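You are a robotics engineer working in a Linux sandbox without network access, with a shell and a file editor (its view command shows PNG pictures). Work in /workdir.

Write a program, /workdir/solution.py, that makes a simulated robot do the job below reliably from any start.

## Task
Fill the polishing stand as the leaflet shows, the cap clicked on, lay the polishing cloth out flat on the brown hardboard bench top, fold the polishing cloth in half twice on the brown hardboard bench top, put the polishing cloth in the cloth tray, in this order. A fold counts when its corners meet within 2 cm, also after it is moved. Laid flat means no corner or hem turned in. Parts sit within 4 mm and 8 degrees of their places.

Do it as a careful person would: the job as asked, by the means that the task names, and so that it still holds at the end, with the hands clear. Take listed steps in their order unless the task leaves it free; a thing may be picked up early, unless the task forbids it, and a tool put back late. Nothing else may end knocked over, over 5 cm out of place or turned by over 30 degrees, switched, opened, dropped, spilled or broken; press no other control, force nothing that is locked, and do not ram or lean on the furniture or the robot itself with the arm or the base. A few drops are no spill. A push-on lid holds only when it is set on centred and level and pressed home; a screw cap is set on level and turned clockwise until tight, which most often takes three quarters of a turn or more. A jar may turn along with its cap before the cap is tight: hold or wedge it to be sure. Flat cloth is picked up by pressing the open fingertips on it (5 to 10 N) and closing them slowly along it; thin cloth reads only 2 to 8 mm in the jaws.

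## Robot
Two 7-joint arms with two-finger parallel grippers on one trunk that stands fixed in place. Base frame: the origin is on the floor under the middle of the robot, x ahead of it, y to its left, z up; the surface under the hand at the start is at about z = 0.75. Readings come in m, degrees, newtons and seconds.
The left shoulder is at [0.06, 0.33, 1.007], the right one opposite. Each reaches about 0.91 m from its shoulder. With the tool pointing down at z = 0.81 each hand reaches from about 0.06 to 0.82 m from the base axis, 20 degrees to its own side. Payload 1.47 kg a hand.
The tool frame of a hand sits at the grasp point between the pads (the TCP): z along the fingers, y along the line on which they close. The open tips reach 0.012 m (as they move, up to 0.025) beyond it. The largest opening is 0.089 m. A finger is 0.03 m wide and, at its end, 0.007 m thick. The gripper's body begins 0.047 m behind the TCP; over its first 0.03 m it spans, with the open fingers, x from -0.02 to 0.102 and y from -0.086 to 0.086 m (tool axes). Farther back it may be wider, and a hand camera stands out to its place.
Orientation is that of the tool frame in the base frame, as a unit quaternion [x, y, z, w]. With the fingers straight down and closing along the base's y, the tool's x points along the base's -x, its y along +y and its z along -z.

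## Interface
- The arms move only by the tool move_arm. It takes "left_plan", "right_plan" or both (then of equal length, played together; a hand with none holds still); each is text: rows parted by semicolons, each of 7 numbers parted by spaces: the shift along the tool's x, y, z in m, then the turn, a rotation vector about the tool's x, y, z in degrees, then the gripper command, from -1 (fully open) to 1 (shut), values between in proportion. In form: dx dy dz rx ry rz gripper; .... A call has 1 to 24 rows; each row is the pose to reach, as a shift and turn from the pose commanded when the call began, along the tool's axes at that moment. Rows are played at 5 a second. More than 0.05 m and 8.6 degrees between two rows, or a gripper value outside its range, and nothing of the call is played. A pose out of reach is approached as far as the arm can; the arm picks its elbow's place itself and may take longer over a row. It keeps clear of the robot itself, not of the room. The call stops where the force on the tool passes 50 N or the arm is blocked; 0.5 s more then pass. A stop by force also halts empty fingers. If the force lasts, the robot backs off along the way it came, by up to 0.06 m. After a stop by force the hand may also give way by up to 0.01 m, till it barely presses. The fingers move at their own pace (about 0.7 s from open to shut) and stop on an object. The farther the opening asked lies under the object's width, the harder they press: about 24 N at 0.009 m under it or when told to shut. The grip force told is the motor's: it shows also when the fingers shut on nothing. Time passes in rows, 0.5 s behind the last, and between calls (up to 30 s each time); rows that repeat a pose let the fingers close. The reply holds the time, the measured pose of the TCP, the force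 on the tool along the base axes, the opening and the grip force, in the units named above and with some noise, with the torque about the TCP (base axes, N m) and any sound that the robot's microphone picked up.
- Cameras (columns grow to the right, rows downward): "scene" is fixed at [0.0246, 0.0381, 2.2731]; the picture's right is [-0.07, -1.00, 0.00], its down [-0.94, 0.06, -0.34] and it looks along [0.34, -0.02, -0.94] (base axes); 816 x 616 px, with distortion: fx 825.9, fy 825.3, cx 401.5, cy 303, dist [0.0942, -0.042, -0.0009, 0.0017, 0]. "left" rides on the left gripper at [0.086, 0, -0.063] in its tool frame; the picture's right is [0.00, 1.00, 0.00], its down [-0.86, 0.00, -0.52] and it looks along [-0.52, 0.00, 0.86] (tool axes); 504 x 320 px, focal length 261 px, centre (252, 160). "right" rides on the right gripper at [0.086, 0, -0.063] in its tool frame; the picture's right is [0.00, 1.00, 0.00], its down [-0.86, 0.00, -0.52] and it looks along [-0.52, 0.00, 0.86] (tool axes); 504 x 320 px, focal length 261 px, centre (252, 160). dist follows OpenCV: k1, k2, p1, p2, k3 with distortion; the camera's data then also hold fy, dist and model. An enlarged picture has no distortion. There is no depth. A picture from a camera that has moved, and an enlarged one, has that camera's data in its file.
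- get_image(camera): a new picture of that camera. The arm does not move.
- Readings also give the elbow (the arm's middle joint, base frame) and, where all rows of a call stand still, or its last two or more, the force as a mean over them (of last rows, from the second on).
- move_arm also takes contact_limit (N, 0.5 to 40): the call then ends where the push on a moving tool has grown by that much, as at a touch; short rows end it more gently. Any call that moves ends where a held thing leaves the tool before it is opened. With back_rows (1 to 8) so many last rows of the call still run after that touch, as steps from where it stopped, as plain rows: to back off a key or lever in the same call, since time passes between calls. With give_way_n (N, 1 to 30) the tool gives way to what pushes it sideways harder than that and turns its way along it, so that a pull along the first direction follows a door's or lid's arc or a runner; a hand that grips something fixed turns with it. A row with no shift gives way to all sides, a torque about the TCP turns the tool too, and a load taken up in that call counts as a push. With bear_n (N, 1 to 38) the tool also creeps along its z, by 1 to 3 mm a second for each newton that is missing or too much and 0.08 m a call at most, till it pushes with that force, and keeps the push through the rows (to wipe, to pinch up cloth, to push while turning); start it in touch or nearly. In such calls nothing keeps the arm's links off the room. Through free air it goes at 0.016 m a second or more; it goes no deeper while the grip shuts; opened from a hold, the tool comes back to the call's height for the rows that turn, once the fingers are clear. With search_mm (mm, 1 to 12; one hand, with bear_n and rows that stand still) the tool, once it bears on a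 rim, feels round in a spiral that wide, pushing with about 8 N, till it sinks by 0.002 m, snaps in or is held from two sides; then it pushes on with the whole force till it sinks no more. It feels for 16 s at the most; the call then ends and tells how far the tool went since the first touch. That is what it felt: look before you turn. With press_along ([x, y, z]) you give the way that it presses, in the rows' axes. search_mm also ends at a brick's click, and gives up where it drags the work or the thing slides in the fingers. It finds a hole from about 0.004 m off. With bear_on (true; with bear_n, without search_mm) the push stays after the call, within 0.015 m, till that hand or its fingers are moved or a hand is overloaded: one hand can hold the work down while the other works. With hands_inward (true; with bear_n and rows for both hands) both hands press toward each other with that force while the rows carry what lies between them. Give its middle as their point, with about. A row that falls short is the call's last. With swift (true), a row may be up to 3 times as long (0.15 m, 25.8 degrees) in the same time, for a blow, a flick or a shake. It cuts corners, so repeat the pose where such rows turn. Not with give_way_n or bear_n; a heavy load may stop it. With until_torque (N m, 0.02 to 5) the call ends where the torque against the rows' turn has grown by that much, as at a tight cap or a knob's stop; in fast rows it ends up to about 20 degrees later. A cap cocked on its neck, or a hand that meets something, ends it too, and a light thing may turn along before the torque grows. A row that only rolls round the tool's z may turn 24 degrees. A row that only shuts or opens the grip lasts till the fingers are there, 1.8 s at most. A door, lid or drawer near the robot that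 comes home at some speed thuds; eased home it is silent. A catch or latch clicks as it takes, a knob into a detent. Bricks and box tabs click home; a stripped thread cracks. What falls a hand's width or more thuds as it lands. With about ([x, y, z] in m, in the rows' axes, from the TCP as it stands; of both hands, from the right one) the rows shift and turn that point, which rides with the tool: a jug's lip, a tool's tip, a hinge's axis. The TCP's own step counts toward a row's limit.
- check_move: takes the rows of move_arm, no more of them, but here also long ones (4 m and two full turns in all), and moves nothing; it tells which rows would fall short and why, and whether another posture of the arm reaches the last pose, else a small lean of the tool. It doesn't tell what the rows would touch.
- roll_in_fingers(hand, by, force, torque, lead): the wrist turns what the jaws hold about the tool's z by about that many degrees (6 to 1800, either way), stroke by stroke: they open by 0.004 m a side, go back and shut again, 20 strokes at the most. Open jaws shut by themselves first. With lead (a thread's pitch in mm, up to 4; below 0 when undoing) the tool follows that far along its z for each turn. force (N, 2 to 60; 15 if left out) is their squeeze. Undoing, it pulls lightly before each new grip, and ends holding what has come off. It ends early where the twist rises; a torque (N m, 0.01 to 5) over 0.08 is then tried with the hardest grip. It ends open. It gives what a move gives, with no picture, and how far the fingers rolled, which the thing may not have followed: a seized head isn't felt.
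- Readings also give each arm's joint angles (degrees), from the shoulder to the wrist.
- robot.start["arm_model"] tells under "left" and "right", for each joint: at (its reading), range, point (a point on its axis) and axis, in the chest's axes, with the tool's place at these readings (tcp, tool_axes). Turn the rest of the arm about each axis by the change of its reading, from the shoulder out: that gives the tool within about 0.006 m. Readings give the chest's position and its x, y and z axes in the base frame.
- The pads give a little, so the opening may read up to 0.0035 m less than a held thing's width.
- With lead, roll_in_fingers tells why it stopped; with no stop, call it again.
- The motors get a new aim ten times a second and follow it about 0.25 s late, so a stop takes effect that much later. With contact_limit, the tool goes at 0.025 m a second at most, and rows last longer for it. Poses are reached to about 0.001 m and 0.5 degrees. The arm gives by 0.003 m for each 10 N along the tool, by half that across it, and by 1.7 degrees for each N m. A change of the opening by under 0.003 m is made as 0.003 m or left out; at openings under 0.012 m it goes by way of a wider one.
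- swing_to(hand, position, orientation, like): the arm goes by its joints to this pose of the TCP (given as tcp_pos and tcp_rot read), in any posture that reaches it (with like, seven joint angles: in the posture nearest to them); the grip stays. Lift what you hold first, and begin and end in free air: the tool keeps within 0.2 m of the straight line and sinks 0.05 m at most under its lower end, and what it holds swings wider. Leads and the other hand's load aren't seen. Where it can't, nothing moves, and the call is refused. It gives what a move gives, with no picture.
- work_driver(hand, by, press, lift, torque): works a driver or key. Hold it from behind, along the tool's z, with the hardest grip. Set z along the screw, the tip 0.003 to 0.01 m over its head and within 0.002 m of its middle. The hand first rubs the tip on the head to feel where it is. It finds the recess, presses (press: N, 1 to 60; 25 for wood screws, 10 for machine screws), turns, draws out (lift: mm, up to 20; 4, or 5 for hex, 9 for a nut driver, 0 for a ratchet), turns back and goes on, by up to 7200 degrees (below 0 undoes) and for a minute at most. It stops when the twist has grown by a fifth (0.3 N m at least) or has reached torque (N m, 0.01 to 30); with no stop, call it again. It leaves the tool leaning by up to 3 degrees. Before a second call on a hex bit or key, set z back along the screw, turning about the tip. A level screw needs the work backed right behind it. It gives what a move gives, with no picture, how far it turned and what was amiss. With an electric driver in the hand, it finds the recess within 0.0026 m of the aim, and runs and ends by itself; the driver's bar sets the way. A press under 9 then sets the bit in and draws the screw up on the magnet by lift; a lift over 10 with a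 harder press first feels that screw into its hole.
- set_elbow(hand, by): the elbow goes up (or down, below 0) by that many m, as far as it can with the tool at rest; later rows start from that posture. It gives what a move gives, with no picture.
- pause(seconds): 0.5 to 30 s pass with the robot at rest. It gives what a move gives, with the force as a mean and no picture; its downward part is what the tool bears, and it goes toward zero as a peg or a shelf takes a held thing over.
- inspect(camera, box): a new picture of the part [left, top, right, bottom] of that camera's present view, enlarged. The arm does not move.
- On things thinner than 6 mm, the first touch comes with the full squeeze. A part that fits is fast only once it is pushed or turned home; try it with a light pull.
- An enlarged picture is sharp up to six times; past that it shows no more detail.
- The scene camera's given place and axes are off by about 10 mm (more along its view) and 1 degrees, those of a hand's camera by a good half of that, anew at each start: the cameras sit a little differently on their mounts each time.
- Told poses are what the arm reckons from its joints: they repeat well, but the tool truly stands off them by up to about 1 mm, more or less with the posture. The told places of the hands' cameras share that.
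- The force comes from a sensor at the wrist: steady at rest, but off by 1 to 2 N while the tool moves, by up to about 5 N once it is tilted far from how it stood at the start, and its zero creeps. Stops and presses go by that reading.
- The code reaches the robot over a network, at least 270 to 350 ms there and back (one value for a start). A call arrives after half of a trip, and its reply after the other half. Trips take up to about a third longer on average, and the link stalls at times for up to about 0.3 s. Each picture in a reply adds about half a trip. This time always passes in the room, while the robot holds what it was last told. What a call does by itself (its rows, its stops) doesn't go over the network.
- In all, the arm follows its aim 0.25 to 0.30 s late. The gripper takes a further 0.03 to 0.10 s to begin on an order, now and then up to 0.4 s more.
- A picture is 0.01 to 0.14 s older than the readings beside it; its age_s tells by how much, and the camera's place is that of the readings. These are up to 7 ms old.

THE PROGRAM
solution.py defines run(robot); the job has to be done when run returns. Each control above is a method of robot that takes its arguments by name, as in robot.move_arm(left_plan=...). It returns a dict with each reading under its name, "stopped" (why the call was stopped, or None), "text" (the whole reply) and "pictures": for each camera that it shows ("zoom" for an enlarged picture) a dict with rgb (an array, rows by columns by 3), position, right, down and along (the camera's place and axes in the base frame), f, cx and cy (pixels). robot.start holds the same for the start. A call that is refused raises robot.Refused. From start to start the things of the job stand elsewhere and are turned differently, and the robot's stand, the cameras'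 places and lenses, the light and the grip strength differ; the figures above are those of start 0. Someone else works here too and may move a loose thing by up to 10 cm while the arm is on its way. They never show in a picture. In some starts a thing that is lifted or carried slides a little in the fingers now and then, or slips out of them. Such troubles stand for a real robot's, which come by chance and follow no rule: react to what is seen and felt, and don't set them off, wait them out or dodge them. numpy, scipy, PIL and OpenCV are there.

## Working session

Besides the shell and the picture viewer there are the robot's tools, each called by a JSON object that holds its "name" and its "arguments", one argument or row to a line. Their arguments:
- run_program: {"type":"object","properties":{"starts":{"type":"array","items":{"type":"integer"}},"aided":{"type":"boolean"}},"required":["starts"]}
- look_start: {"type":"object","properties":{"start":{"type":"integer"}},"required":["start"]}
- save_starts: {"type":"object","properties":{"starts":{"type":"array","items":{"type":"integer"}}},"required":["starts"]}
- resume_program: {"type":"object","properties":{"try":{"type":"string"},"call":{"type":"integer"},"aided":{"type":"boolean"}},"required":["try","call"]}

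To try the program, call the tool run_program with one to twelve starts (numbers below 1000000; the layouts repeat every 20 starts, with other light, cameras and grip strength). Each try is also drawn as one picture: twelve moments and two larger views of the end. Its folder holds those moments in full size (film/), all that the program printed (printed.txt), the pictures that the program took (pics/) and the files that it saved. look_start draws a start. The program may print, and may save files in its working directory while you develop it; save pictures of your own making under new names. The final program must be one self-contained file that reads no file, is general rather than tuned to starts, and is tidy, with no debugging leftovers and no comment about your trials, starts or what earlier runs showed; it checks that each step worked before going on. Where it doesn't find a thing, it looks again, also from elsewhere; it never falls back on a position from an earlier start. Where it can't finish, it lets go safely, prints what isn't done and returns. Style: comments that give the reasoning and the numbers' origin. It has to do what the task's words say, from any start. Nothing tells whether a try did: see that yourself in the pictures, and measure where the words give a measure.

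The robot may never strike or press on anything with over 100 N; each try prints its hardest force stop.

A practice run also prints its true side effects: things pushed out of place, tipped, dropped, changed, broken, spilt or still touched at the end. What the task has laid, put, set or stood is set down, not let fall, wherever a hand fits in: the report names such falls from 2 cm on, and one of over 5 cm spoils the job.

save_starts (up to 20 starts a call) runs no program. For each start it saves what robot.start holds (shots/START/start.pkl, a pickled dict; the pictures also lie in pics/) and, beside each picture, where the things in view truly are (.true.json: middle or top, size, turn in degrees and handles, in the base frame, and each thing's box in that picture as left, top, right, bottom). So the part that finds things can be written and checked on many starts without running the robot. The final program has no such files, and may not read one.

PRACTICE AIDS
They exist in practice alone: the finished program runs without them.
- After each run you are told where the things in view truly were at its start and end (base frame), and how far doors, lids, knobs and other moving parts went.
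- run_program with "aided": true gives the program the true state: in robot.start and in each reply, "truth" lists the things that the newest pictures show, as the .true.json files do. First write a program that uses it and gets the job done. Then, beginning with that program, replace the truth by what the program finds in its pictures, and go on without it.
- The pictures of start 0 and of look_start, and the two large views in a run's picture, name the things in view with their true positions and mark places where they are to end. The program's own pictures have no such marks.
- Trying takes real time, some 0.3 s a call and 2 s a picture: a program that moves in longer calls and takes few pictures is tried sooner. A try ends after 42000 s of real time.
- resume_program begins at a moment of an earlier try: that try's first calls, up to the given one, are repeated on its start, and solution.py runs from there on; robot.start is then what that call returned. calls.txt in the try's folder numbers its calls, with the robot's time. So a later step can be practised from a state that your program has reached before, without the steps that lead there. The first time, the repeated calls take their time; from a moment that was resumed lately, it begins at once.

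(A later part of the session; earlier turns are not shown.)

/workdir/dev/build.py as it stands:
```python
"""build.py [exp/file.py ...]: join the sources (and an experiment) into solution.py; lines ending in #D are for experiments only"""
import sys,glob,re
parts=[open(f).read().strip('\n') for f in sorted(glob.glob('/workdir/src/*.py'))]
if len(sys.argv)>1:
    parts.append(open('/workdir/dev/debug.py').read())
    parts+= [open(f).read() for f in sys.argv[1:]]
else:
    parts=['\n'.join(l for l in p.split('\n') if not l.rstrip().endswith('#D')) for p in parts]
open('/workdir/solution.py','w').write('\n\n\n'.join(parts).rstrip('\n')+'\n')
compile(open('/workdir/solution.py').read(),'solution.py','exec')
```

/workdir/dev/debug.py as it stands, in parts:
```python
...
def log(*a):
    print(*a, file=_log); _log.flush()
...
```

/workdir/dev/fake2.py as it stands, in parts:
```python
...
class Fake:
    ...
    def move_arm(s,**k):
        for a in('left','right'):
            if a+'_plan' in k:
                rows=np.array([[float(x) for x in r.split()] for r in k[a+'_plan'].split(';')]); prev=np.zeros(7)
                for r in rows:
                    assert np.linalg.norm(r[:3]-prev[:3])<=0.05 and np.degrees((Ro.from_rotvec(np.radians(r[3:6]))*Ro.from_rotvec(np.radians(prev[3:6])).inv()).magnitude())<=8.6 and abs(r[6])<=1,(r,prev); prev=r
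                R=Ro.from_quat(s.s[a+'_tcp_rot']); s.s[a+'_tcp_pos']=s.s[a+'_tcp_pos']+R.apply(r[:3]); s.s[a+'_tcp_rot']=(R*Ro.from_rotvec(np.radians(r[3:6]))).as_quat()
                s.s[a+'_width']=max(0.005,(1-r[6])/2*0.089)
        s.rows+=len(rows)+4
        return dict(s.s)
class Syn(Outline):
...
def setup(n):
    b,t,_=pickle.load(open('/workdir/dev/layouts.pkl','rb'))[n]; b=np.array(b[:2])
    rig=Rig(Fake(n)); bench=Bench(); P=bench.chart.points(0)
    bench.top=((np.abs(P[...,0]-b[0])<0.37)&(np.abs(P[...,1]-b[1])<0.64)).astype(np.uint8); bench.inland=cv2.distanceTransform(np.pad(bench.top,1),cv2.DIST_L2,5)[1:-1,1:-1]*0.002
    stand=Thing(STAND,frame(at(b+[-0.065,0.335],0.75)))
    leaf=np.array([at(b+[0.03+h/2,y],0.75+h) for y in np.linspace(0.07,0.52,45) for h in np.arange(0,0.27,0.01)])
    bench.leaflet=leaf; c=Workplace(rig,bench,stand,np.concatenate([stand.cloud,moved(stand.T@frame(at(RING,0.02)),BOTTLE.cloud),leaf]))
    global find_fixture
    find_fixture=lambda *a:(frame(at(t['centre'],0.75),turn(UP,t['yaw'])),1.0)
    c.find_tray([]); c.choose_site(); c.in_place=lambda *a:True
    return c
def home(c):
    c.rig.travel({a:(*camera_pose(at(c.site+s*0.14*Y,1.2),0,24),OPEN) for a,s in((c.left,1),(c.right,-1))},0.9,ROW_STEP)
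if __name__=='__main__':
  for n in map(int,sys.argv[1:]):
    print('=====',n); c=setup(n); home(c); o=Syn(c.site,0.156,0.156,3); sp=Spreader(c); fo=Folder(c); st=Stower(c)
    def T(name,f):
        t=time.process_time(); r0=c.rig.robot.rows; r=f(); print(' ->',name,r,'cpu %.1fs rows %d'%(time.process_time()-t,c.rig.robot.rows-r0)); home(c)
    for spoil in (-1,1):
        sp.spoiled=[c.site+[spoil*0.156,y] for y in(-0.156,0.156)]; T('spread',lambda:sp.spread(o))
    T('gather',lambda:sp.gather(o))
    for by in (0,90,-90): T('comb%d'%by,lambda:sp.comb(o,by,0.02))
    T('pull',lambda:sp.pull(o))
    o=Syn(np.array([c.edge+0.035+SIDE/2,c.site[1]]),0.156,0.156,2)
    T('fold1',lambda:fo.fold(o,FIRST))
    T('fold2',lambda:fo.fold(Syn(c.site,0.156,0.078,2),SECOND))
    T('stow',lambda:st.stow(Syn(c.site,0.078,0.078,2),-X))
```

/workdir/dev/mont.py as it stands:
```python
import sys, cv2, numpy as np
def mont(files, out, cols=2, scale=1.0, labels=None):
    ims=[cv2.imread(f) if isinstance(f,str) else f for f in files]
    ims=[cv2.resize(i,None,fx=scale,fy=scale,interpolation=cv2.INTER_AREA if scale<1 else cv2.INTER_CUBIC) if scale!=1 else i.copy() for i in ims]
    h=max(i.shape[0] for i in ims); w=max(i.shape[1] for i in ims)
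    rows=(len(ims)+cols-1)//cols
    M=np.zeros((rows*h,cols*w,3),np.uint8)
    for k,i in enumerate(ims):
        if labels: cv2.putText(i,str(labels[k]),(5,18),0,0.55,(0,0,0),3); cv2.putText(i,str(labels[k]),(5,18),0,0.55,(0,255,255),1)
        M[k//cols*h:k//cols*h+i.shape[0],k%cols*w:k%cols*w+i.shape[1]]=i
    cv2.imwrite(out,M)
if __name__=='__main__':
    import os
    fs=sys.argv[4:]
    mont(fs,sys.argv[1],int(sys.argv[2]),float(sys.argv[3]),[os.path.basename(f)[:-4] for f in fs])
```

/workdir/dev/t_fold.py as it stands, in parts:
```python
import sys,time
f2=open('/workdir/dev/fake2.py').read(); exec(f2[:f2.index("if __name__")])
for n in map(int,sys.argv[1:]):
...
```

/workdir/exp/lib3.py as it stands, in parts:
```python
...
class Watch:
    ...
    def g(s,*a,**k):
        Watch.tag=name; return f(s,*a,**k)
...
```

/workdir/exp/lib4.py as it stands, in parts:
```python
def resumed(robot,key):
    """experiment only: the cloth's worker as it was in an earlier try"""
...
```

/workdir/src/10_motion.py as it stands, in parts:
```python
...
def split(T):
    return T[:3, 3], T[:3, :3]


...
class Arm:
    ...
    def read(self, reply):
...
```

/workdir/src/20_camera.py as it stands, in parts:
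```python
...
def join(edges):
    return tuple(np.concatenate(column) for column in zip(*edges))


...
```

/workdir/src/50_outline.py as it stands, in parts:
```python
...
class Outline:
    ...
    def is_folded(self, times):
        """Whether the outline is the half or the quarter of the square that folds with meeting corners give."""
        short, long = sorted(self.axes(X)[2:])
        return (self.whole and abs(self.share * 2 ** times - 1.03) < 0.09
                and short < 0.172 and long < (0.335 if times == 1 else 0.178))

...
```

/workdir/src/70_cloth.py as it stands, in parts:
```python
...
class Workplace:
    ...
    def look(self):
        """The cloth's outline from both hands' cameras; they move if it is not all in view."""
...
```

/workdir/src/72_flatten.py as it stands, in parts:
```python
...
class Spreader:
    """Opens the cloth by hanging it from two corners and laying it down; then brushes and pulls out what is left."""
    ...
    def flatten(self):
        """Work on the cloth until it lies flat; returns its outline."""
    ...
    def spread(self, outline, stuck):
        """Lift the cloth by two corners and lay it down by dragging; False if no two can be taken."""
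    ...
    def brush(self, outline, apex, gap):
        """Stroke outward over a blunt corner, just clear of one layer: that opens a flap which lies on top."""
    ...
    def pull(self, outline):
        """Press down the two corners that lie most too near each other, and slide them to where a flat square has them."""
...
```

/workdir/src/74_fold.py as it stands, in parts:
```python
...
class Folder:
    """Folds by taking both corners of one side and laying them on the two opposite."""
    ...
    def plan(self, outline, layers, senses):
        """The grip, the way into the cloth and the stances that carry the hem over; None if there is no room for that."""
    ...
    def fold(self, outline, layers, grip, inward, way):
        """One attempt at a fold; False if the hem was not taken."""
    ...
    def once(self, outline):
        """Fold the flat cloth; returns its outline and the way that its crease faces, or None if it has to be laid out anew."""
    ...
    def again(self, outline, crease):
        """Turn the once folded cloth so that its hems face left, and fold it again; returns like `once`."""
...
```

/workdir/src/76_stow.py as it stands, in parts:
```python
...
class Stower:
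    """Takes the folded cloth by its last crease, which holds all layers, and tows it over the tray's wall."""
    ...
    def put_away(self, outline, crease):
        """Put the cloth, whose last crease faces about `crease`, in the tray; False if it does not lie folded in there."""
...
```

```bash
cd /workdir; python3 - <<'E'
s=open('dev/fake2.py').read()
s=s[:s.index("if __name__")].replace('b+[0.03+h/2,y]','b+[0.06+h/2,y]').replace("max(0.005,(1-r[6])/2*0.089)","max(0.0065,(1-r[6])/2*0.089)")
s+='''if __name__=='__main__':
  for n in map(int,sys.argv[1:]):
    print('=====',n); c=setup(n); home(c); o=Syn(c.site,0.156,0.156,3); sp=Spreader(c); fo=Folder(c); st=Stower(c)
    def T(name,f):
        t=time.process_time(); r0=c.rig.robot.rows; r=f(); print(' ->',name,r,'cpu %.1fs rows %d'%(time.process_time()-t,c.rig.robot.rows-r0)); home(c)
    for spoil in (-1,1):
        sp.spoiled=[c.site+[spoil*0.156,y] for y in(-0.156,0.156)]; T('spread',lambda:sp.spread(o,False))
    T('brush',lambda:[sp.brush(o,a,0.02) for a in o.box])
    T('pull',lambda:sp.pull(o))
    for s in (1,-1):
      T('fold1 %d'%s,lambda:(lambda p:p and fo.fold(o,1,*p))(fo.plan(o,1,(s,))))
      o2=Syn(c.site,0.156,0.08,2)
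      T('fold2 %d'%s,lambda:(lambda p:p and fo.fold(o2,2,*p))(fo.plan(o2,2,(s,))))
'''
open('dev/fake2.py','w').write(s)
E
cat dev/load.py; (timeout 550 python3 dev/fake2.py 0 1 2 3 4 5 6 > /tmp/f1.txt 2>&1 &  timeout 550 python3 dev/fake2.py 7 8 9 10 11 12 13 > /tmp/f2.txt 2>&1; wait); cat /tmp/f1.txt | grep -v -E "landed|pinch|carried|laid|taut|tray" | cut -c1-170 | head -70
```

```text
import glob,pickle,time,sys,os
sys.path.insert(0,'/workdir/dev')
from mont import mont
for f in sorted(glob.glob('/workdir/src/*.py')): exec(compile(open(f).read(),f,'exec'))
np.set_printoptions(precision=4,suppress=True,linewidth=200)
def things(rec):
    T={}
    for q in rec:
        for t in q['truth']: T[(t['name'],tuple(t.get('centre',t.get('top'))))]=t
    return list(T.values())
===== 0
site [0.505 0.005] [ 0.01  -0.005] -0.07011827350388994
  spread sense -1 angle 3 stuck 0 edge 0 [-87.3916  93.2443] [0. 0.] [0.632  0.1481] [ 0.6463 -0.124 ] deep [20, 20]
 -> spread True cpu 3.6s rows 133
  spread sense 1 angle 3 stuck 0 edge 1 [-86.6311  93.0229] [0. 0.] [0.3637 0.1339] [ 0.378  -0.1379] deep [20, 20]
 -> spread True cpu 1.5s rows 132
  brush left [0.3405 0.1531] 47.99512441342434 0
  brush right [ 0.3569 -0.1595] -42.00103747082656 0
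  brush right [ 0.6694 -0.1431] 47.995124413424385 0
 -> brush [True, True, True, False] cpu 0.8s rows 180
  pull [ 3. -3.] [-3. -3.]
 -> pull True cpu 0.8s rows 54
  fold sense 1 angle 3 [-86.9777  93.0223] [0. 0.] [0.3637 0.1338] [ 0.378  -0.1379]
 -> fold1 1 True cpu 0.5s rows 103
  fold sense 1 angle 2 [ 91.7907 -88.2093] [ 0. -3.] [0.3687 0.0602] [ 0.3728 -0.0599]
 -> fold2 1 True cpu 1.3s rows 104
  fold sense -1 angle 3 [-87.0049  92.9951] [0. 0.] [0.632  0.1479] [ 0.6463 -0.1239]
 -> fold1 -1 True cpu 0.6s rows 103
  fold sense -1 angle 2 [ 91.7735 -88.2265] [ 0. -3.] [0.6372 0.0699] [ 0.6414 -0.0502]
 -> fold2 -1 True cpu 1.0s rows 104
===== 1
site [0.505 0.03 ] [0.01 0.02] -0.19885227239954245
  spread sense -1 angle 3 stuck 0 edge 0 [-87.3916  93.2443] [0. 0.] [0.632  0.1731] [ 0.6463 -0.099 ] deep [20, 20]
 -> spread True cpu 3.3s rows 133
  spread sense 1 angle 3 stuck 0 edge 1 [-86.6311  93.0229] [0. 0.] [0.3637 0.1589] [ 0.378  -0.1129] deep [20, 20]
 -> spread True cpu 1.2s rows 132
  brush left [0.3405 0.1781] 47.99512441342435 0
  brush right [ 0.3569 -0.1345] -42.00103747082655 0
  brush right [ 0.6694 -0.1181] 47.995124413424406 0
 -> brush [True, True, True, False] cpu 1.3s rows 178
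  pull [ 3. -3.] [-3. -3.]
 -> pull True cpu 0.6s rows 53
  fold sense 1 angle 3 [-86.9777  93.0223] [0. 0.] [0.3637 0.1588] [ 0.378  -0.1129]
 -> fold1 1 True cpu 0.5s rows 103
  fold sense 1 angle 2 [ 91.7907 -88.2093] [ 0. -3.] [0.3687 0.0852] [ 0.3728 -0.0349]
 -> fold2 1 True cpu 1.3s rows 104
  fold sense -1 angle 3 [-87.0049  92.9951] [0. 0.] [0.632  0.1729] [ 0.6463 -0.0989]
 -> fold1 -1 True cpu 0.6s rows 103
  fold sense -1 angle 2 [ 91.7735 -88.2265] [ 0. -3.] [0.6372 0.0949] [ 0.6414 -0.0252]
 -> fold2 -1 True cpu 0.9s rows 104
===== 2
site [0.455 0.055] [ 0.01  -0.005] -0.08445658389498065
  spread sense -1 angle 3 stuck 0 edge 0 [-87.3916  93.2443] [0. 0.] [0.582  0.1981] [ 0.5963 -0.074 ] deep [20, 20]
 -> spread True cpu 1.7s rows 133
  spread sense 1 angle 3 stuck 0 edge 1 [-86.6311  93.0229] [0. 0.] [0.3137 0.1839] [ 0.328  -0.0879] deep [20, 20]
 -> spread True cpu 1.1s rows 132
  brush left [0.2905 0.2031] 47.99512294565153 0
  brush right [ 0.3069 -0.1095] -42.00103614910994 0
  brush right [ 0.6194 -0.0931] 47.995122945651474 0
 -> brush [True, True, True, False] cpu 0.9s rows 180
  pull [ 3. -3.] [-3. -3.]
 -> pull True cpu 0.1s rows 53
  fold sense 1 angle 3 [-86.9777  93.0223] [0. 0.] [0.3137 0.1838] [ 0.328  -0.0879]
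 -> fold1 1 True cpu 0.5s rows 103
  fold sense 1 angle 2 [ 91.7907 -88.2093] [ 0. -3.] [0.3187 0.1102] [ 0.3228 -0.0099]
 -> fold2 1 True cpu 1.4s rows 104
  fold sense -1 angle 3 [-87.0049  92.9951] [0. 0.] [0.582  0.1979] [ 0.5963 -0.0739]
 -> fold1 -1 True cpu 0.6s rows 103
  fold sense -1 angle 2 [ 91.7735 -88.2265] [ 0. -3.] [0.5872 0.1199] [ 0.5914 -0.0002]
 -> fold2 -1 True cpu 1.1s rows 104
===== 3
site [0.465 0.12 ] [0.02 0.01] -0.1340813537963533
  spread sense -1 angle 3 stuck 0 edge 0 [-87.3916  93.2443] [0. 0.] [0.592  0.2631] [ 0.6063 -0.009 ] deep [20, 20]
 -> spread True cpu 3.1s rows 133
  spread sense 1 angle 3 stuck 0 edge 1 [-86.6311  93.0229] [0. 0.] [0.3237 0.2489] [ 0.338  -0.0229] deep [20, 20]
 -> spread True cpu 1.4s rows 133
  brush left [0.3005 0.2681] 47.99512771591367 0
  brush left [ 0.3169 -0.0445] -42.001035818680776 0
  brush right [ 0.6294 -0.0281] 47.99512698202712 0
 -> brush [True, True, True, False] cpu 1.4s rows 190
```

```bash
cd /workdir; cat /tmp/f1.txt /tmp/f2.txt | python3 -c "
import sys,re
out=''
for l in sys.stdin:
    l=l.strip()
    if l.startswith('====='): print(out); out=l[5:]
    elif l.startswith('spread sense'): out+=' S'+l.split()[2]+'e'+l.split()[8]+'p'+re.findall(r'\[(.*?)\]',l)[1].replace(' ','')
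    elif l.startswith('fold sense'): out+=' p'+re.findall(r'\[(.*?)\]',l)[1].replace(' ','')
    elif l.startswith('-> brush'): out+=' B'+''.join(w[0] for w in re.findall('True|False',l))
    elif l.startswith('-> fold'): out+=':'+l.split()[1][-1]+'/'+l.split()[2]+l.split()[3][0]
    elif 'Error' in l or 'no way' in l: out+=' !'+l[:30]
print(out)"; cat exp/k1.py | head -60; cat dev/z.sh; cat dev/debug.py
```

```text
 0 S-1e0p0.0. S1e1p0.0. BTTTF p0.0.:1/1T p0.-3.:2/1T p0.0.:1/-1T p0.-3.:2/-1T
 1 S-1e0p0.0. S1e1p0.0. BTTTF p0.0.:1/1T p0.-3.:2/1T p0.0.:1/-1T p0.-3.:2/-1T
 2 S-1e0p0.0. S1e1p0.0. BTTTF p0.0.:1/1T p0.-3.:2/1T p0.0.:1/-1T p0.-3.:2/-1T
 3 S-1e0p0.0. S1e1p0.0. BTTTF p0.0.:1/1T p0.-3.:2/1T p0.0.:1/-1T p0.-3.:2/-1T
 4 S-1e0p0.0. S1e1p0.0. BTTTF p0.0.:1/1T p0.-3.:2/1T p0.0.:1/-1T p0.-3.:2/-1T
 5 S-1e0p0.0. S1e1p0.0. BTTTF p0.0.:1/1T p0.-3.:2/1T p0.0.:1/-1T p0.-3.:2/-1T
 6 S-1e0p0.12. S1e1p0.0. BTTTF p0.0.:1/1T p-3.0.:2/1T p0.12.:1/-1T !no way to fold:2/-1N
 7 S-1e0p0.0. S1e1p0.0. BTTTF p0.0.:1/1T p0.-3.:2/1T p0.0.:1/-1T p0.-3.:2/-1T
 8 S-1e0p0.12. S1e1p0.0. BTFTF p0.0.:1/1T p0.-3.:2/1T p0.12.:1/-1T !no way to fold:2/-1N
 9 S-1e0p-3.0. S1e1p0.0. BTFTF p0.0.:1/1T p0.-3.:2/1T p-3.0.:1/-1T p0.-18.:2/-1T
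 10 S-1e0p0.0. S1e1p0.0. BTTTF p0.0.:1/1T p0.-3.:2/1T p0.0.:1/-1T p0.-3.:2/-1T
 11 S-1e0p0.0. S1e1p0.0. BTTTF p0.0.:1/1T p0.-3.:2/1T p0.0.:1/-1T p0.-3.:2/-1T
 12 S-1e0p0.0. S1e1p0.0. BTTTF p0.0.:1/1T p0.-3.:2/1T p0.0.:1/-1T p0.-3.:2/-1T
 13 S-1e0p0.0. S1e1p0.0. BTTTF p0.0.:1/1T p0.-3.:2/1T p0.0.:1/-1T p-3.0.:2/-1T
def pop_variant():
    L=open('/workdir/dev/queue.txt').read().strip().split('\n'); open('/workdir/dev/queue.txt','w').write('\n'.join(L[1:])+'\n'); log('VARIANT',L[0]); return eval('dict(%s)'%L[0])
def F3(a): return np.round(1000*np.asarray(a)).astype(int).tolist()
def gaps(tag):
    D=np.sort(spatial.distance.pdist(Watch.C))*1000; log('  GAPS',tag,D.round())
def classic(c,o,P,spy=True):
    """carry one side over onto the other"""
    rig,hands,z=c.rig,c.hands,c.z; g=P.get; sense=g('sense',1); opening=g('opening',0.05); gap=g('gap',0.003); layers=g('layers',1)
    mid,u0,_,_=o.axes(sense*X); left=left_of(u0)*sense
    pick=lambda a,s:max(o.quad,key=lambda q:(q-mid)@(a*u0+s*left))
    H={}
    for arm,s,inset,pitch in zip(rig.arms,(1,-1),g('insets',(0.017,0.017)),g('pitches',(0,0))):
        p,t=pick(-1,s),pick(1,s); v=unit(pick(-1,-s)-p); v2=unit(pick(1,-s)-t)
        u=left_of(v)*np.sign(left_of(v)@u0); u2=left_of(v2)*np.sign(left_of(v2)@u0)
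        # the hem where the finger meets it
        hem=p+v*inset; hem=hem+0.02*u-u*o.extent(hem+0.02*u,-u,0.03,90)
        yaw=heading(-v) if g('cam','out')=='out' else heading(v); sg=-1 if g('cam','out')=='out' else 1
        H[arm]=dict(hem=hem,u=u,u2=u2,goal=t+v2*inset,yaw=yaw,pitch=sg*pitch,spin=wrap(heading(u2)-heading(u)))
        log('  hand',arm.name,'hem',F3(hem),'goal',F3(H[arm]['goal']),'yaw %.0f'%yaw)
    def pose(arm,xy,h,tilt,w,share=0):
        q=H[arm]; R=turn(at(left_of(q['u']),0),-tilt)@tool(q['yaw']+share*q['spin'],q['pitch'])
        p=at(xy,0)-tip_reach(w)*R[:,2]; p[2]=z+h-lowest(finger_boxes(w),at(p,0),R)
        return p,R
    tilt=g('tilt',math.degrees(0.002*layers/(opening+0.007)))
    spots={a:q['hem']+q['u']*(opening/2-gap) for a,q in H.items()}
    rig.travel({a:(*pose(a,spots[a],0.06,tilt,opening),opening) for a in rig.arms},z+0.14,0.04)
    def show(tag):
        if spy:
            for a in rig.arms: zoom(rig,a,a.tip+0.005*UP,tag+a.name[0],g('zs',0.05))
    hands.land(spots,g('press',7))
    log('   landed',*['%s h %.1f F %.0f'%(a.name[0],1000*(lowest(finger_boxes(a.width),a.p,a.R)-z),a.force[2]) for a in spots])
    show('land')
    stay=g('stay',1.0)
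    rig.follow({a:[(a.p+at(H[a]['u']*stay*(opening-w)/2,0),None,w) for w in list(np.linspace(opening,0,g('rows',8))[1:])+[0]] for a in rig.arms},onward=True,bear_n=g('press',7))
    log('   pinch',*['%s w %.1f h %.1f'%(a.name[0],1000*a.width,1000*(a.tip[2]-z)) for a in spots]); show('pinch')
    if g('only',0): 
        hands.shift({a:[(at(0.01*H[a]['u'],0.03),None),(at(0.025*H[a]['u'],0.06),None)] for a in rig.arms}); log('   lifted',*[a.width for a in rig.arms]); show('lift'); return
    deep=0.042; ways={}
    for a,q in H.items():
        s=a.tip[:2]; e=q['goal']-q['u2']*(deep+g('short',0.0)); r=np.linalg.norm(e-s)/2; ways[a]=[]
        D=2*r; top=g('apex',0.3)*D; endh=g('endh',0.010); mg=g('margin',0.01)
        for x,h in [(0.15*top,0.25*top),(0.4*top,0.5*top),(0.7*top,0.75*top),(min(top,D-top-mg),top),(D-top-mg,top),(D-0.7*top-mg,0.7*top),(D-mg-endh,endh),(D+g('drag',0.005),endh)]:
            k=x/D; ways[a].append((*pose(a,s+k*(e-s),h,tilt*(1-k)+g('endtilt',0)*k,0,k),None))
    stop=rig.follow({a:w[:6] for a,w in ways.items()},g('speed',0.02),onward=True); log('   apex',stop,*[a.width for a in rig.arms])
    if g('mid',0): show('apex')
    stop=rig.follow({a:w[6:] for a,w in ways.items()},g('speed',0.02),onward=True); log('   over',stop,*[a.width for a in rig.arms]); show('over')
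    hands.shift({a:[(at(on*H[a]['u2'],up),w) for on,up,w in g('leave',[(0.015,0,0.03),(0.03,0.002,0.05),(0.06,0.004,None)])] for a in rig.arms},0.01)
    show('left')
    hands.withdraw(rig.arms)
def run(robot):
    import traceback
    try:
        v=pop_variant(); g=v.get
        c=resumed(robot,g('key','018_2')); rig=c.rig
        o=c.look()
        if g('first') is not None:
            Watch.tag='fold'; classic(c,o,g('first'),g('spy1',True)); o=c.look(); gaps('one')
        if g('second') is None: return
        if g('first') is not None:
            Watch.tag='turn'; c.swivel(o,wrap(g('to',90)-heading(o.axes(g('first').get('sense',1)*X)[1]))); o=c.look(); gaps('turn')
#!/bin/bash
# z.sh cols scale pattern runs...: logs and zooms of resumed tries
c=$1; sc=$2; pat=$3; shift 3; F=""
for r in "$@"; do d=$(ls -d /workdir/runs/${r}_start*); grep -vE "^   T [a-z]*r |^tray|^LOOK heap|^  hand" $d/log.txt | cut -c1-175; F="$F $(ls $d/z_*.png | grep -E "$pat") $(ls $d/top_*.png | tail -n 1)"; done
python3 /workdir/dev/mont.py /tmp/m.png $c $sc $F
import pickle, os, time
np.set_printoptions(precision=4, suppress=True, linewidth=200)
def dump(name, obj):
    pickle.dump(obj, open(name + '.pkl', 'wb'))
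def truth(reply, name):
    return [t for t in reply.get('truth', []) if t['name'] == name]
def show(arm, tag=''):
    print(tag, arm.name, 'p', arm.p, 'yaw %.1f' % heading(arm.R[:, 0]), 'z', arm.R[:, 2], 'w %.4f' % arm.width, 'F', arm.force, 'q', arm.joints)
class Timed:
    def __init__(s, robot): s.r=robot; s.start=robot.start; s.Refused=robot.Refused; s.log=[]; s.clock=0
    def __getattr__(s, n):
        f=getattr(s.r,n)
        def g(**k):
            t=time.time(); r=f(**k); c=r.get('clock',s.clock)
            s.log.append((n,round(time.time()-t,1),round(c-s.clock,1))); s.clock=c
            return r
        return g
_log = open('log.txt', 'w')
def log(*a):
    print(*a, file=_log); _log.flush()
def show(arm, tag=''):
    log(tag, arm.name, 'p', arm.p, 'yaw %.1f' % heading(arm.R[:, 0]), 'w %.4f' % arm.width, 'F', arm.force, 'q', arm.joints.round().astype(int))
def resume_start(robot):
    """a resumed program's start lacks the arm model"""
    if 'arm_model' not in robot.start:
        robot.start['arm_model'] = pickle.load(open('/workdir/shots/0/start.pkl', 'rb'))['arm_model']
        if 'left_tcp_pos' not in robot.start:
            robot.start.update(robot.pause(seconds=0.5))
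def cloth_truth(robot, tag, camera='scene'):
    r = robot.get_image(camera=camera); c = truth(r, 'polishing cloth')
    if c: log(tag, 'own', c[0]['own_corners'], 'open', c[0]['lies_open'], 'top', c[0]['top_z'], {k:v for k,v in c[0].items() if k not in ('own_corners','lies_open','top_z','name','corners')})
    return (c[0] if c else None), r

REC=[]
def record(robot):
    """keep every picture with the truth beside it; log stops"""
    look, play = Rig.look, Rig.play
    class Tap:
        def __init__(s): s.start=robot.start; s.Refused=robot.Refused; s.n=0; s.last=None
        def __getattr__(s, name):
            f=getattr(robot,name)
            def g(**k):
                try: r=f(**k)
                except robot.Refused as e:
                    log('   REFUSED',name,e); raise
                s.n+=1; s.last=r
                if r.get('stopped') and 'contact_limit' not in k and 'search_mm' not in k: log('   STOP call',s.n,r['stopped'][:110])
                if 'heard' in r.get('text',''): log('   HEARD call',s.n,r.get('heard'),[l for l in r['text'].split('\n') if 'heard' in l])
                return r
            return g
    tap=Tap()
    def look2(rig, arm):
        v=look(rig,arm); r=tap.last
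        REC.append(dict(n=tap.n,arm=arm.name,pic=r['pictures'][arm.name],w=arm.width,truth=r.get('truth',[]),mount=arm.mount.copy(),bench=arm.bench))
        return v
    Rig.look=look2
    return tap

START_NO={(0.444, 0.3534): 0, (0.4466, 0.2643): 1, (0.3981, 0.3147): 2, (0.4156, 0.4625): 3, (0.2696, 0.6718): 4, (0.382, 0.2616): 5, (0.3504, 0.4794): 6, (0.4366, 0.459): 7, (0.3668, 0.4252): 8, (0.4635, 0.4424): 9, (0.4086, 0.2178): 10, (0.3868, 0.2539): 11, (0.4096, 0.4556): 12, (0.3576, 0.2939): 13, (0.3585, 0.293): 14, (0.4745, 0.3374): 15, (0.4254, 0.4139): 16, (0.4508, 0.2736): 17, (0.4539, 0.4523): 18, (0.3817, 0.262): 19}
KNOWN={9: ([0.0035, -0.0018, 0.0229, -0.0064, 0.0025, -0.0015], [0.0024, 0.0001, 0.0194, -0.0029, 0.0046, 0.0081], [0.5843, 0.4941, 0.7499]), 8: ([0.0027, -0.0024, 0.0037, 0.0023, -0.0011, -0.0001], [0.0043, 0.0018, 0.005, -0.0115, 0.0068, 0.0024], [0.635, 0.5453, 0.7493]), 7: ([-0.0069, 0.0035, -0.004, -0.0045, -0.0096, 0.0035], [-0.0011, -0.0082, -0.0055, 0.008, -0.0088, 0.0033], [0.5349, 0.5437, 0.7496]), 1: ([0.0038, -0.0044, 0.0007, -0.0043, 0.0072, 0.0057], [0.0012, -0.0053, 0.0081, 0.0004, 0.0001, -0.0174], [0.5834, 0.3451, 0.7503]), 0: ([0.0001, 0.004, -0.0035, -0.0121, 0.0007, -0.0014], [-0.0038, 0.0015, 0.0036, 0.0011, -0.0076, 0.0024], [0.5847, 0.3448, 0.7503]), 5: ([-0.0018, -0.0022, 0.0058, 0.0114, 0.0087, 0.0011], [-0.0042, 0.0005, 0.0047, 0.002, 0.0036, 0.0105], [0.5856, 0.3452, 0.7506]), 2: ([0.0001, -0.0001, 0.0092, 0.0046, -0.0127, -0.0071], [0.0027, 0.0049, 0.0024, -0.0055, -0.0057, 0.003], [0.5341, 0.3951, 0.7504]), 11: ([0.0013, -0.001, 0.0083, 0.0016, -0.0007, -0.0066], [0.0041, -0.0022, -0.0041, -0.0076, -0.0023, 0.0016], [0.634, 0.3455, 0.7501]), 4: ([-0.0006, 0.0042, 0.0036, 0.0008, 0.0077, 0.0074], [-0.0035, -0.0016, -0.002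, -0.001, -0.0031, 0.0107], [0.6362, 0.394, 0.7498]), 10: ([-0.0005, 0.0011, 0.0034, 0.0008, -0.006, -0.0057], [-0.0009, 0.0022, 0.0077, 0.0023, 0.0063, 0.0046], [0.6351, 0.3458, 0.7503]), 6: ([0.0034, -0.003, -0.0003, 0.0078, 0.011, -0.0148], [-0.0006, -0.0074, 0.0115, -0.0095, -0.0021, -0.0025], [0.6358, 0.5457, 0.7504]), 12: ([0.0015, 0.0035, 0.0174, -0.0057, 0.0011, 0.0021], [-0.0002, -0.001, -0.0016, -0.0039, 0.0112, -0.0158], [0.5848, 0.4443, 0.7506])}
def start_no(robot):
    p=np.array(robot.start['left_tcp_pos'][:2]); return min(START_NO.items(),key=lambda e:np.linalg.norm(p-e[0]))[1]
```

```bash
cd /workdir; cat > exp/k2.py <<'E'
def pop_variant():
    L=open('/workdir/dev/queue.txt').read().strip().split('\n'); open('/workdir/dev/queue.txt','w').write('\n'.join(L[1:])+'\n'); log('VARIANT',L[0]); return eval('dict(%s)'%L[0])
_watch=watch
def watch(s,o):
    tag=Watch.tag; _watch(s,o)
    if Watch.C is not None and o.share<0.7:
        D=np.sort(spatial.distance.pdist(Watch.C))*1000
        log('  GAPS',tag,'half',o.is_folded(1),'quarter',o.is_folded(2),D.round())
    return o
def run(robot):
    import traceback
    try:
        v=pop_variant(); g=v.get; globals().update(g('set',{}))
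        c=resumed(robot,g('key','018_2')); rig=c.rig
        sp,fo,st=Spreader(c),Folder(c),Stower(c)
        o=c.look()
        for op in g('ops'):
            if op[0]=='relay':
                sp.spoiled=[q for q in o.box if (q-o.middle)[0]*op[1]>0]*2; sp.spread(o,op[2]); o=c.look()
            if op[0]=='flatten': o=sp.flatten()
            if op[0]=='once': o,crease=fo.once(o)
            if op[0]=='again': o,crease=fo.again(o,crease)
            if op[0]=='stow': log('PUT',st.put_away(o,crease))
    except Exception: log(traceback.format_exc())
E
python3 dev/build.py exp/lib3.py exp/lib4.py exp/k2.py
cat > dev/queue.txt <<'E'
ops=[('once',),('again',),('stow',)]
ops=[('relay',1,False),('relay',-1,False),('relay',1,False),('relay',-1,False)]
E
```

```text
(no output)
```

{"name": "resume_program", "arguments": {
  "try": "018_start2",
  "call": 267,
  "aided": true
}}

```text
start 2: the program ran to its end; ended at 657 s after 37 calls; force stops 0; side effects: none; picture: runs/047_start2/film.png
truly, at the start (base frame, m): compound bar middle [0.384, 0.306, 0.78], turned 156.0 degrees; compound bar middle [0.293, 0.133, 0.78], turned -13.0 degrees; compound bar middle [0.417, 0.435, 0.78], turned -173.0 degrees; compound bar middle [0.439, 0.339, 0.78], turned 47.0 degrees; felt wheel middle [0.284, 0.351, 0.76], turned 2.0 degrees; felt wheel middle [0.262, 0.441, 0.76], turned 70.0 degrees; felt wheel middle [0.357, 0.238, 0.76], turned 174.0 degrees; felt wheel middle [0.421, 0.231, 0.76], turned 72.0 degrees; alloy polish middle [0.274, 0.597, 0.795], turned 76.0 degrees; polish cap middle [0.362, 0.391, 0.758], turned -22.0 degrees; polishing cloth middle [0.411, 0.026, 0.769], its own corners [[0.511, 0.065, 0.751], [0.498, -0.041, 0.751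], [0.397, -0.094, 0.751], [0.267, 0.09, 0.751]], 34% lying open; brown hardboard bench top top [0.6, 0.06, 0.75], turned -90.0 degrees; polish tray top [0.493, -0.309, 0.754], turned -114.0 degrees; cloth tray middle [0.493, -0.309, 0.765], turned -114.0 degrees; polishing stand middle [0.535, 0.395, 0.769], turned -90.0 degrees; leaflet middle [0.741, 0.331, 0.883], turned -96.0 degrees
truly, at the end (base frame, m): compound bar middle [0.572, 0.489, 0.788], turned 178.0 degrees; compound bar middle [0.571, 0.446, 0.788], turned 179.0 degrees; compound bar middle [0.57, 0.404, 0.788], turned -92.0 degrees; compound bar middle [0.569, 0.363, 0.788], turned 179.0 degrees; felt wheel middle [0.505, 0.482, 0.768], turned 10.0 degrees; felt wheel middle [0.5, 0.319, 0.768], turned 88.0 degrees; felt wheel middle [0.505, 0.428, 0.768], turned -173.0 degrees; felt wheel middle [0.503, 0.374, 0.768], turned 127.0 degrees; alloy polish middle [0.565, 0.313, 0.803], turned -35.0 degrees; polish cap middle [0.565, 0.313, 0.844], turned -35.0 degrees; polishing cloth middle [0.438, 0.058, 0.752], its own corners [[0.284, 0.139, 0.751], [0.593, 0.122, 0.751], [0.595, 0.127, 0.753], [0.292, 0.133, 0.764]], 51% lying open; brown hardboard bench top top [0.6, 0.06, 0.75], turned -90.0 degrees; polish tray top [0.493, -0.309, 0.754], turned -114.0 degrees; cloth tray middle [0.493, -0.309, 0.765], turned -114.0 degrees; polishing stand middle [0.538, 0.399, 0.769], turned -92.0 degrees
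```

{"name": "resume_program", "arguments": {
  "try": "018_start2",
  "call": 267,
  "aided": true
}}

```text
start 2: the program ran to its end; ended at 725 s after 62 calls; force stops 0; side effects: none; picture: runs/048_start2/film.png
truly, at the start (base frame, m): compound bar middle [0.384, 0.306, 0.78], turned 156.0 degrees; compound bar middle [0.293, 0.133, 0.78], turned -13.0 degrees; compound bar middle [0.417, 0.435, 0.78], turned -173.0 degrees; compound bar middle [0.439, 0.339, 0.78], turned 47.0 degrees; felt wheel middle [0.284, 0.351, 0.76], turned 2.0 degrees; felt wheel middle [0.262, 0.441, 0.76], turned 70.0 degrees; felt wheel middle [0.357, 0.238, 0.76], turned 174.0 degrees; felt wheel middle [0.421, 0.231, 0.76], turned 72.0 degrees; alloy polish middle [0.274, 0.597, 0.795], turned 76.0 degrees; polish cap middle [0.362, 0.391, 0.758], turned -22.0 degrees; polishing cloth middle [0.411, 0.026, 0.769], its own corners [[0.511, 0.065, 0.751], [0.498, -0.041, 0.751], [0.397, -0.094, 0.751], [0.267, 0.09, 0.751]], 34% lying open; brown hardboard bench top top [0.6, 0.06, 0.75], turned -90.0 degrees; polish tray top [0.493, -0.309, 0.754], turned -114.0 degrees; cloth tray middle [0.493, -0.309, 0.765], turned -114.0 degrees; polishing stand middle [0.535, 0.395, 0.769], turned -90.0 degrees; leaflet middle [0.741, 0.331, 0.883], turned -96.0 degrees
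truly, at the end (base frame, m): compound bar middle [0.572, 0.489, 0.788], turned 178.0 degrees; compound bar middle [0.571, 0.446, 0.788], turned 179.0 degrees; compound bar middle [0.57, 0.404, 0.788], turned -92.0 degrees; compound bar middle [0.569, 0.363, 0.788], turned 179.0 degrees; felt wheel middle [0.505, 0.482, 0.768], turned 10.0 degrees; felt wheel middle [0.5, 0.319, 0.768], turned 88.0 degrees; felt wheel middle [0.505, 0.428, 0.768], turned -173.0 degrees; felt wheel middle [0.503, 0.374, 0.768], turned 127.0 degrees; alloy polish middle [0.565, 0.313, 0.803], turned -35.0 degrees; polish cap middle [0.565, 0.313, 0.844], turned -35.0 degrees; polishing cloth middle [0.465, 0.041, 0.751], its own corners [[0.29, 0.182, 0.751], [0.6, 0.21, 0.762], [0.643, -0.094, 0.757], [0.332, -0.123, 0.754]], 100% lying open; brown hardboard bench top top [0.6, 0.06, 0.75], turned -90.0 degrees; polish tray top [0.493, -0.309, 0.754], turned -114.0 degrees; cloth tray middle [0.493, -0.309, 0.765], turned -114.0 degrees; polishing stand middle [0.538, 0.399, 0.769], turned -92.0 degrees; leaflet middle [0.741, 0.331, 0.883], turned -96.0 degrees
```

```bash
cd /workdir; for r in 047 048; do cut -c1-190 runs/${r}_*/log.txt | grep -v "^tray"; done; python3 dev/mont.py /tmp/m.png 6 0.6 runs/047_*/top_*.png runs/048_*/top_*.png
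```

```text
VARIANT ops=[('once',),('again',),('stow',)]
LOOK heap t=578 n=3 r=0 area 1.013 sides 310 313 311 318 diag 436 450 box 318 322 wav 6 whole True flat True flaws 1.4 1.3 0.8 1.4
  TRUE open 0.99 top 7 sides 310 312 307 316 diag 448 432 at [[154, 165, 1], [161, -145, 1], [-150, -164, 1], [-161, 143, 1]]
  fold sense 1 angle 2 [-87.8018  92.1982] [0. 0.] [0.2726 0.1763] [ 0.2816 -0.0936]
   differs 0.01 0.01
   landed l h 0.5 F 11 r h 0.8 F 10
   pinch l w 4.9 r w 2.3
   carried None 0.0029 0.0023
LOOK fold t=607 n=14 r=2 area 0.515 sides 311 158 321 159 diag 351 356 box 162 322 wav 4 whole True flat False flaws 1.0 1.4 1.3 0.9
  TRUE open 0.49 top 15 sides 310 6 304 17 diag 312 302 at [[78, 159, 1], [77, -151, 1], [82, -153, 3], [72, 151, 15]]
  GAPS fold half True quarter False [  6.  17. 302. 304. 310. 312.]
   differs 0.00 0.00
   swivelled left 89 [0. 0.] None [0.3 0.5 6. ]
LOOK swivel t=633 n=25 r=3 area 0.511 sides 317 159 312 161 diag 350 356 box 318 161 wav 3 whole True flat False flaws 0.9 1.2 1.0 1.2
  TRUE open 0.51 top 14 sides 309 6 303 16 diag 311 301 at [[-153, 84, 1], [156, 67, 1], [158, 72, 3], [-145, 78, 14]]
  GAPS swivel half True quarter False [  6.  16. 301. 303. 309. 311.]
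  no way to fold
LOOK again t=639 n=28 r=3 area 0.511 sides 317 158 313 160 diag 352 354 box 318 162 wav 3 whole True flat False flaws 0.8 0.9 1.1 1.2
  TRUE open 0.51 top 14 sides 309 6 303 16 diag 311 301 at [[-153, 84, 1], [156, 67, 1], [158, 72, 3], [-145, 78, 14]]
  GAPS again half True quarter False [  6.  16. 301. 303. 309. 311.]
  no way to fold
LOOK again t=644 n=31 r=4 area 0.512 sides 316 159 314 160 diag 351 355 box 318 162 wav 4 whole True flat False flaws 0.8 1.0 1.0 1.6
  TRUE open 0.51 top 14 sides 309 6 303 16 diag 311 301 at [[-153, 84, 1], [156, 67, 1], [158, 72, 3], [-145, 78, 14]]
  GAPS again half True quarter False [  6.  16. 301. 303. 309. 311.]
  no way to fold
LOOK again t=650 n=34 r=4 area 0.512 sides 317 159 315 159 diag 352 356 box 318 161 wav 3 whole True flat False flaws 1.0 1.1 0.9 1.7
  TRUE open 0.51 top 14 sides 309 6 303 16 diag 311 301 at [[-153, 84, 1], [156, 67, 1], [158, 72, 3], [-145, 78, 14]]
  GAPS again half True quarter False [  6.  16. 301. 303. 309. 311.]
  no way to fold
LOOK again t=655 n=37 r=4 area 0.513 sides 312 159 314 161 diag 347 356 box 319 161 wav 6 whole True flat False flaws 1.4 1.4 0.8 1.5
  TRUE open 0.51 top 14 sides 309 6 303 16 diag 311 301 at [[-153, 84, 1], [156, 67, 1], [158, 72, 3], [-145, 78, 14]]
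  GAPS again half True quarter False [  6.  16. 301. 303. 309. 311.]
Traceback (most recent call last):
  File "solution.py", line 2953, in run
    if op[0]=='again': o,crease=fo.again(o,crease)
                       ^^^^^^^^
TypeError: cannot unpack non-iterable NoneType object

VARIANT ops=[('relay',1,False),('relay',-1,False),('relay',1,False),('relay',-1,False)]
LOOK heap t=578 n=3 r=0 area 1.014 sides 310 314 310 318 diag 435 449 box 319 321 wav 6 whole True flat True flaws 1.2 1.4 0.5 1.2
  TRUE open 0.99 top 7 sides 310 312 307 316 diag 448 432 at [[154, 165, 1], [161, -145, 1], [-150, -164, 1], [-161, 143, 1]]
  spread sense 1 angle 2 stuck 0 edge 1 [-90.      92.0296] [0. 0.] [0.2727 0.1755] [ 0.2826 -0.0935] deep [22, 21]
   differs 0.01 0.01
   landed l h 0.4 F 12 r h 0.8 F 10
   pinch l w 9.5 r w 2.3
   taut at 275 pull -0.0 w 3.2 2.3
   laid None 0.0036 0.0023
LOOK spread t=613 n=17 r=2 area 1.018 sides 315 301 297 314 diag 419 448 box 325 319 wav 16 whole True flat False flaws 1.0 1.0 2.7 1.0
  TRUE open 1.0 top 27 sides 311 314 294 294 diag 448 408 at [[-150, 166, 1], [-159, -145, 1], [155, -162, 1], [141, 131, 27]]
  spread sense -1 angle 0 stuck 0 edge 0 [-62.0982  89.1001] [3. 0.] [0.5697 0.1794] [ 0.5718 -0.0818] deep [20, 20]
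   differs 0.00 0.01
   landed l h 0.8 F 7 r h 0.7 F 7
   pinch l w 2.9 r w 5.6
   taut at 260 pull 2.1 w 2.3 2.9
   laid None 0.0023 0.0029
LOOK spread t=648 n=30 r=5 area 0.896 sides 316 273 312 281 diag 415 422 box 284 320 wav 7 whole True flat False flaws 1.1 1.2 0.7 1.2
  TRUE open 0.9 top 19 sides 311 241 278 279 diag 402 382 at [[139, 158, 1], [135, -153, 1], [-106, -161, 8], [-136, 115, 19]]
  spread sense 1 angle 1 stuck 0 edge 1 [-91.7468  91.7772] [0. 0.] [0.2722 0.2066] [ 0.2764 -0.0682] deep [20, 21]
   differs 0.02 0.01
   landed l h 0.4 F 8 r h 0.7 F 11
   pinch l w 3.2 r w 2.9
   taut at 274 pull -0.5 w 3.2 2.9
   laid None 0.0032 0.0029
LOOK spread t=683 n=44 r=10 area 0.991 sides 304 293 301 313 diag 418 438 box 311 322 wav 16 whole True flat False flaws 1.3 1.5 2.3 0.5
  TRUE open 0.97 top 17 sides 311 301 296 300 diag 438 416 at [[-149, 162, 1], [-151, -149, 1], [150, -158, 1], [150, 138, 2]]
  spread sense 1 angle 89 stuck 0 edge 1 [-7.9506  8.5246] [0. 0.] [ 0.3414 -0.0725] [ 0.6001 -0.0781] deep [20, 21]
   differs 0.01 0.01
   landed l h 0.2 F 8 r h 1.4 F 6
   pinch l w 5.6 r w 2.9
   taut at 267 pull 2.0 w 2.3 2.9
   laid None 0.0023 0.0029
LOOK spread t=724 n=62 r=15 area 1.021 sides 309 313 311 316 diag 452 431 box 323 321 wav 10 whole True flat True flaws 2.2 0.9 1.3 0.9
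  TRUE open 1.0 top 13 sides 311 307 312 308 diag 448 428 at [[-174, 139, 1], [136, 167, 12], [179, -137, 7], [-132, -166, 4]]
```

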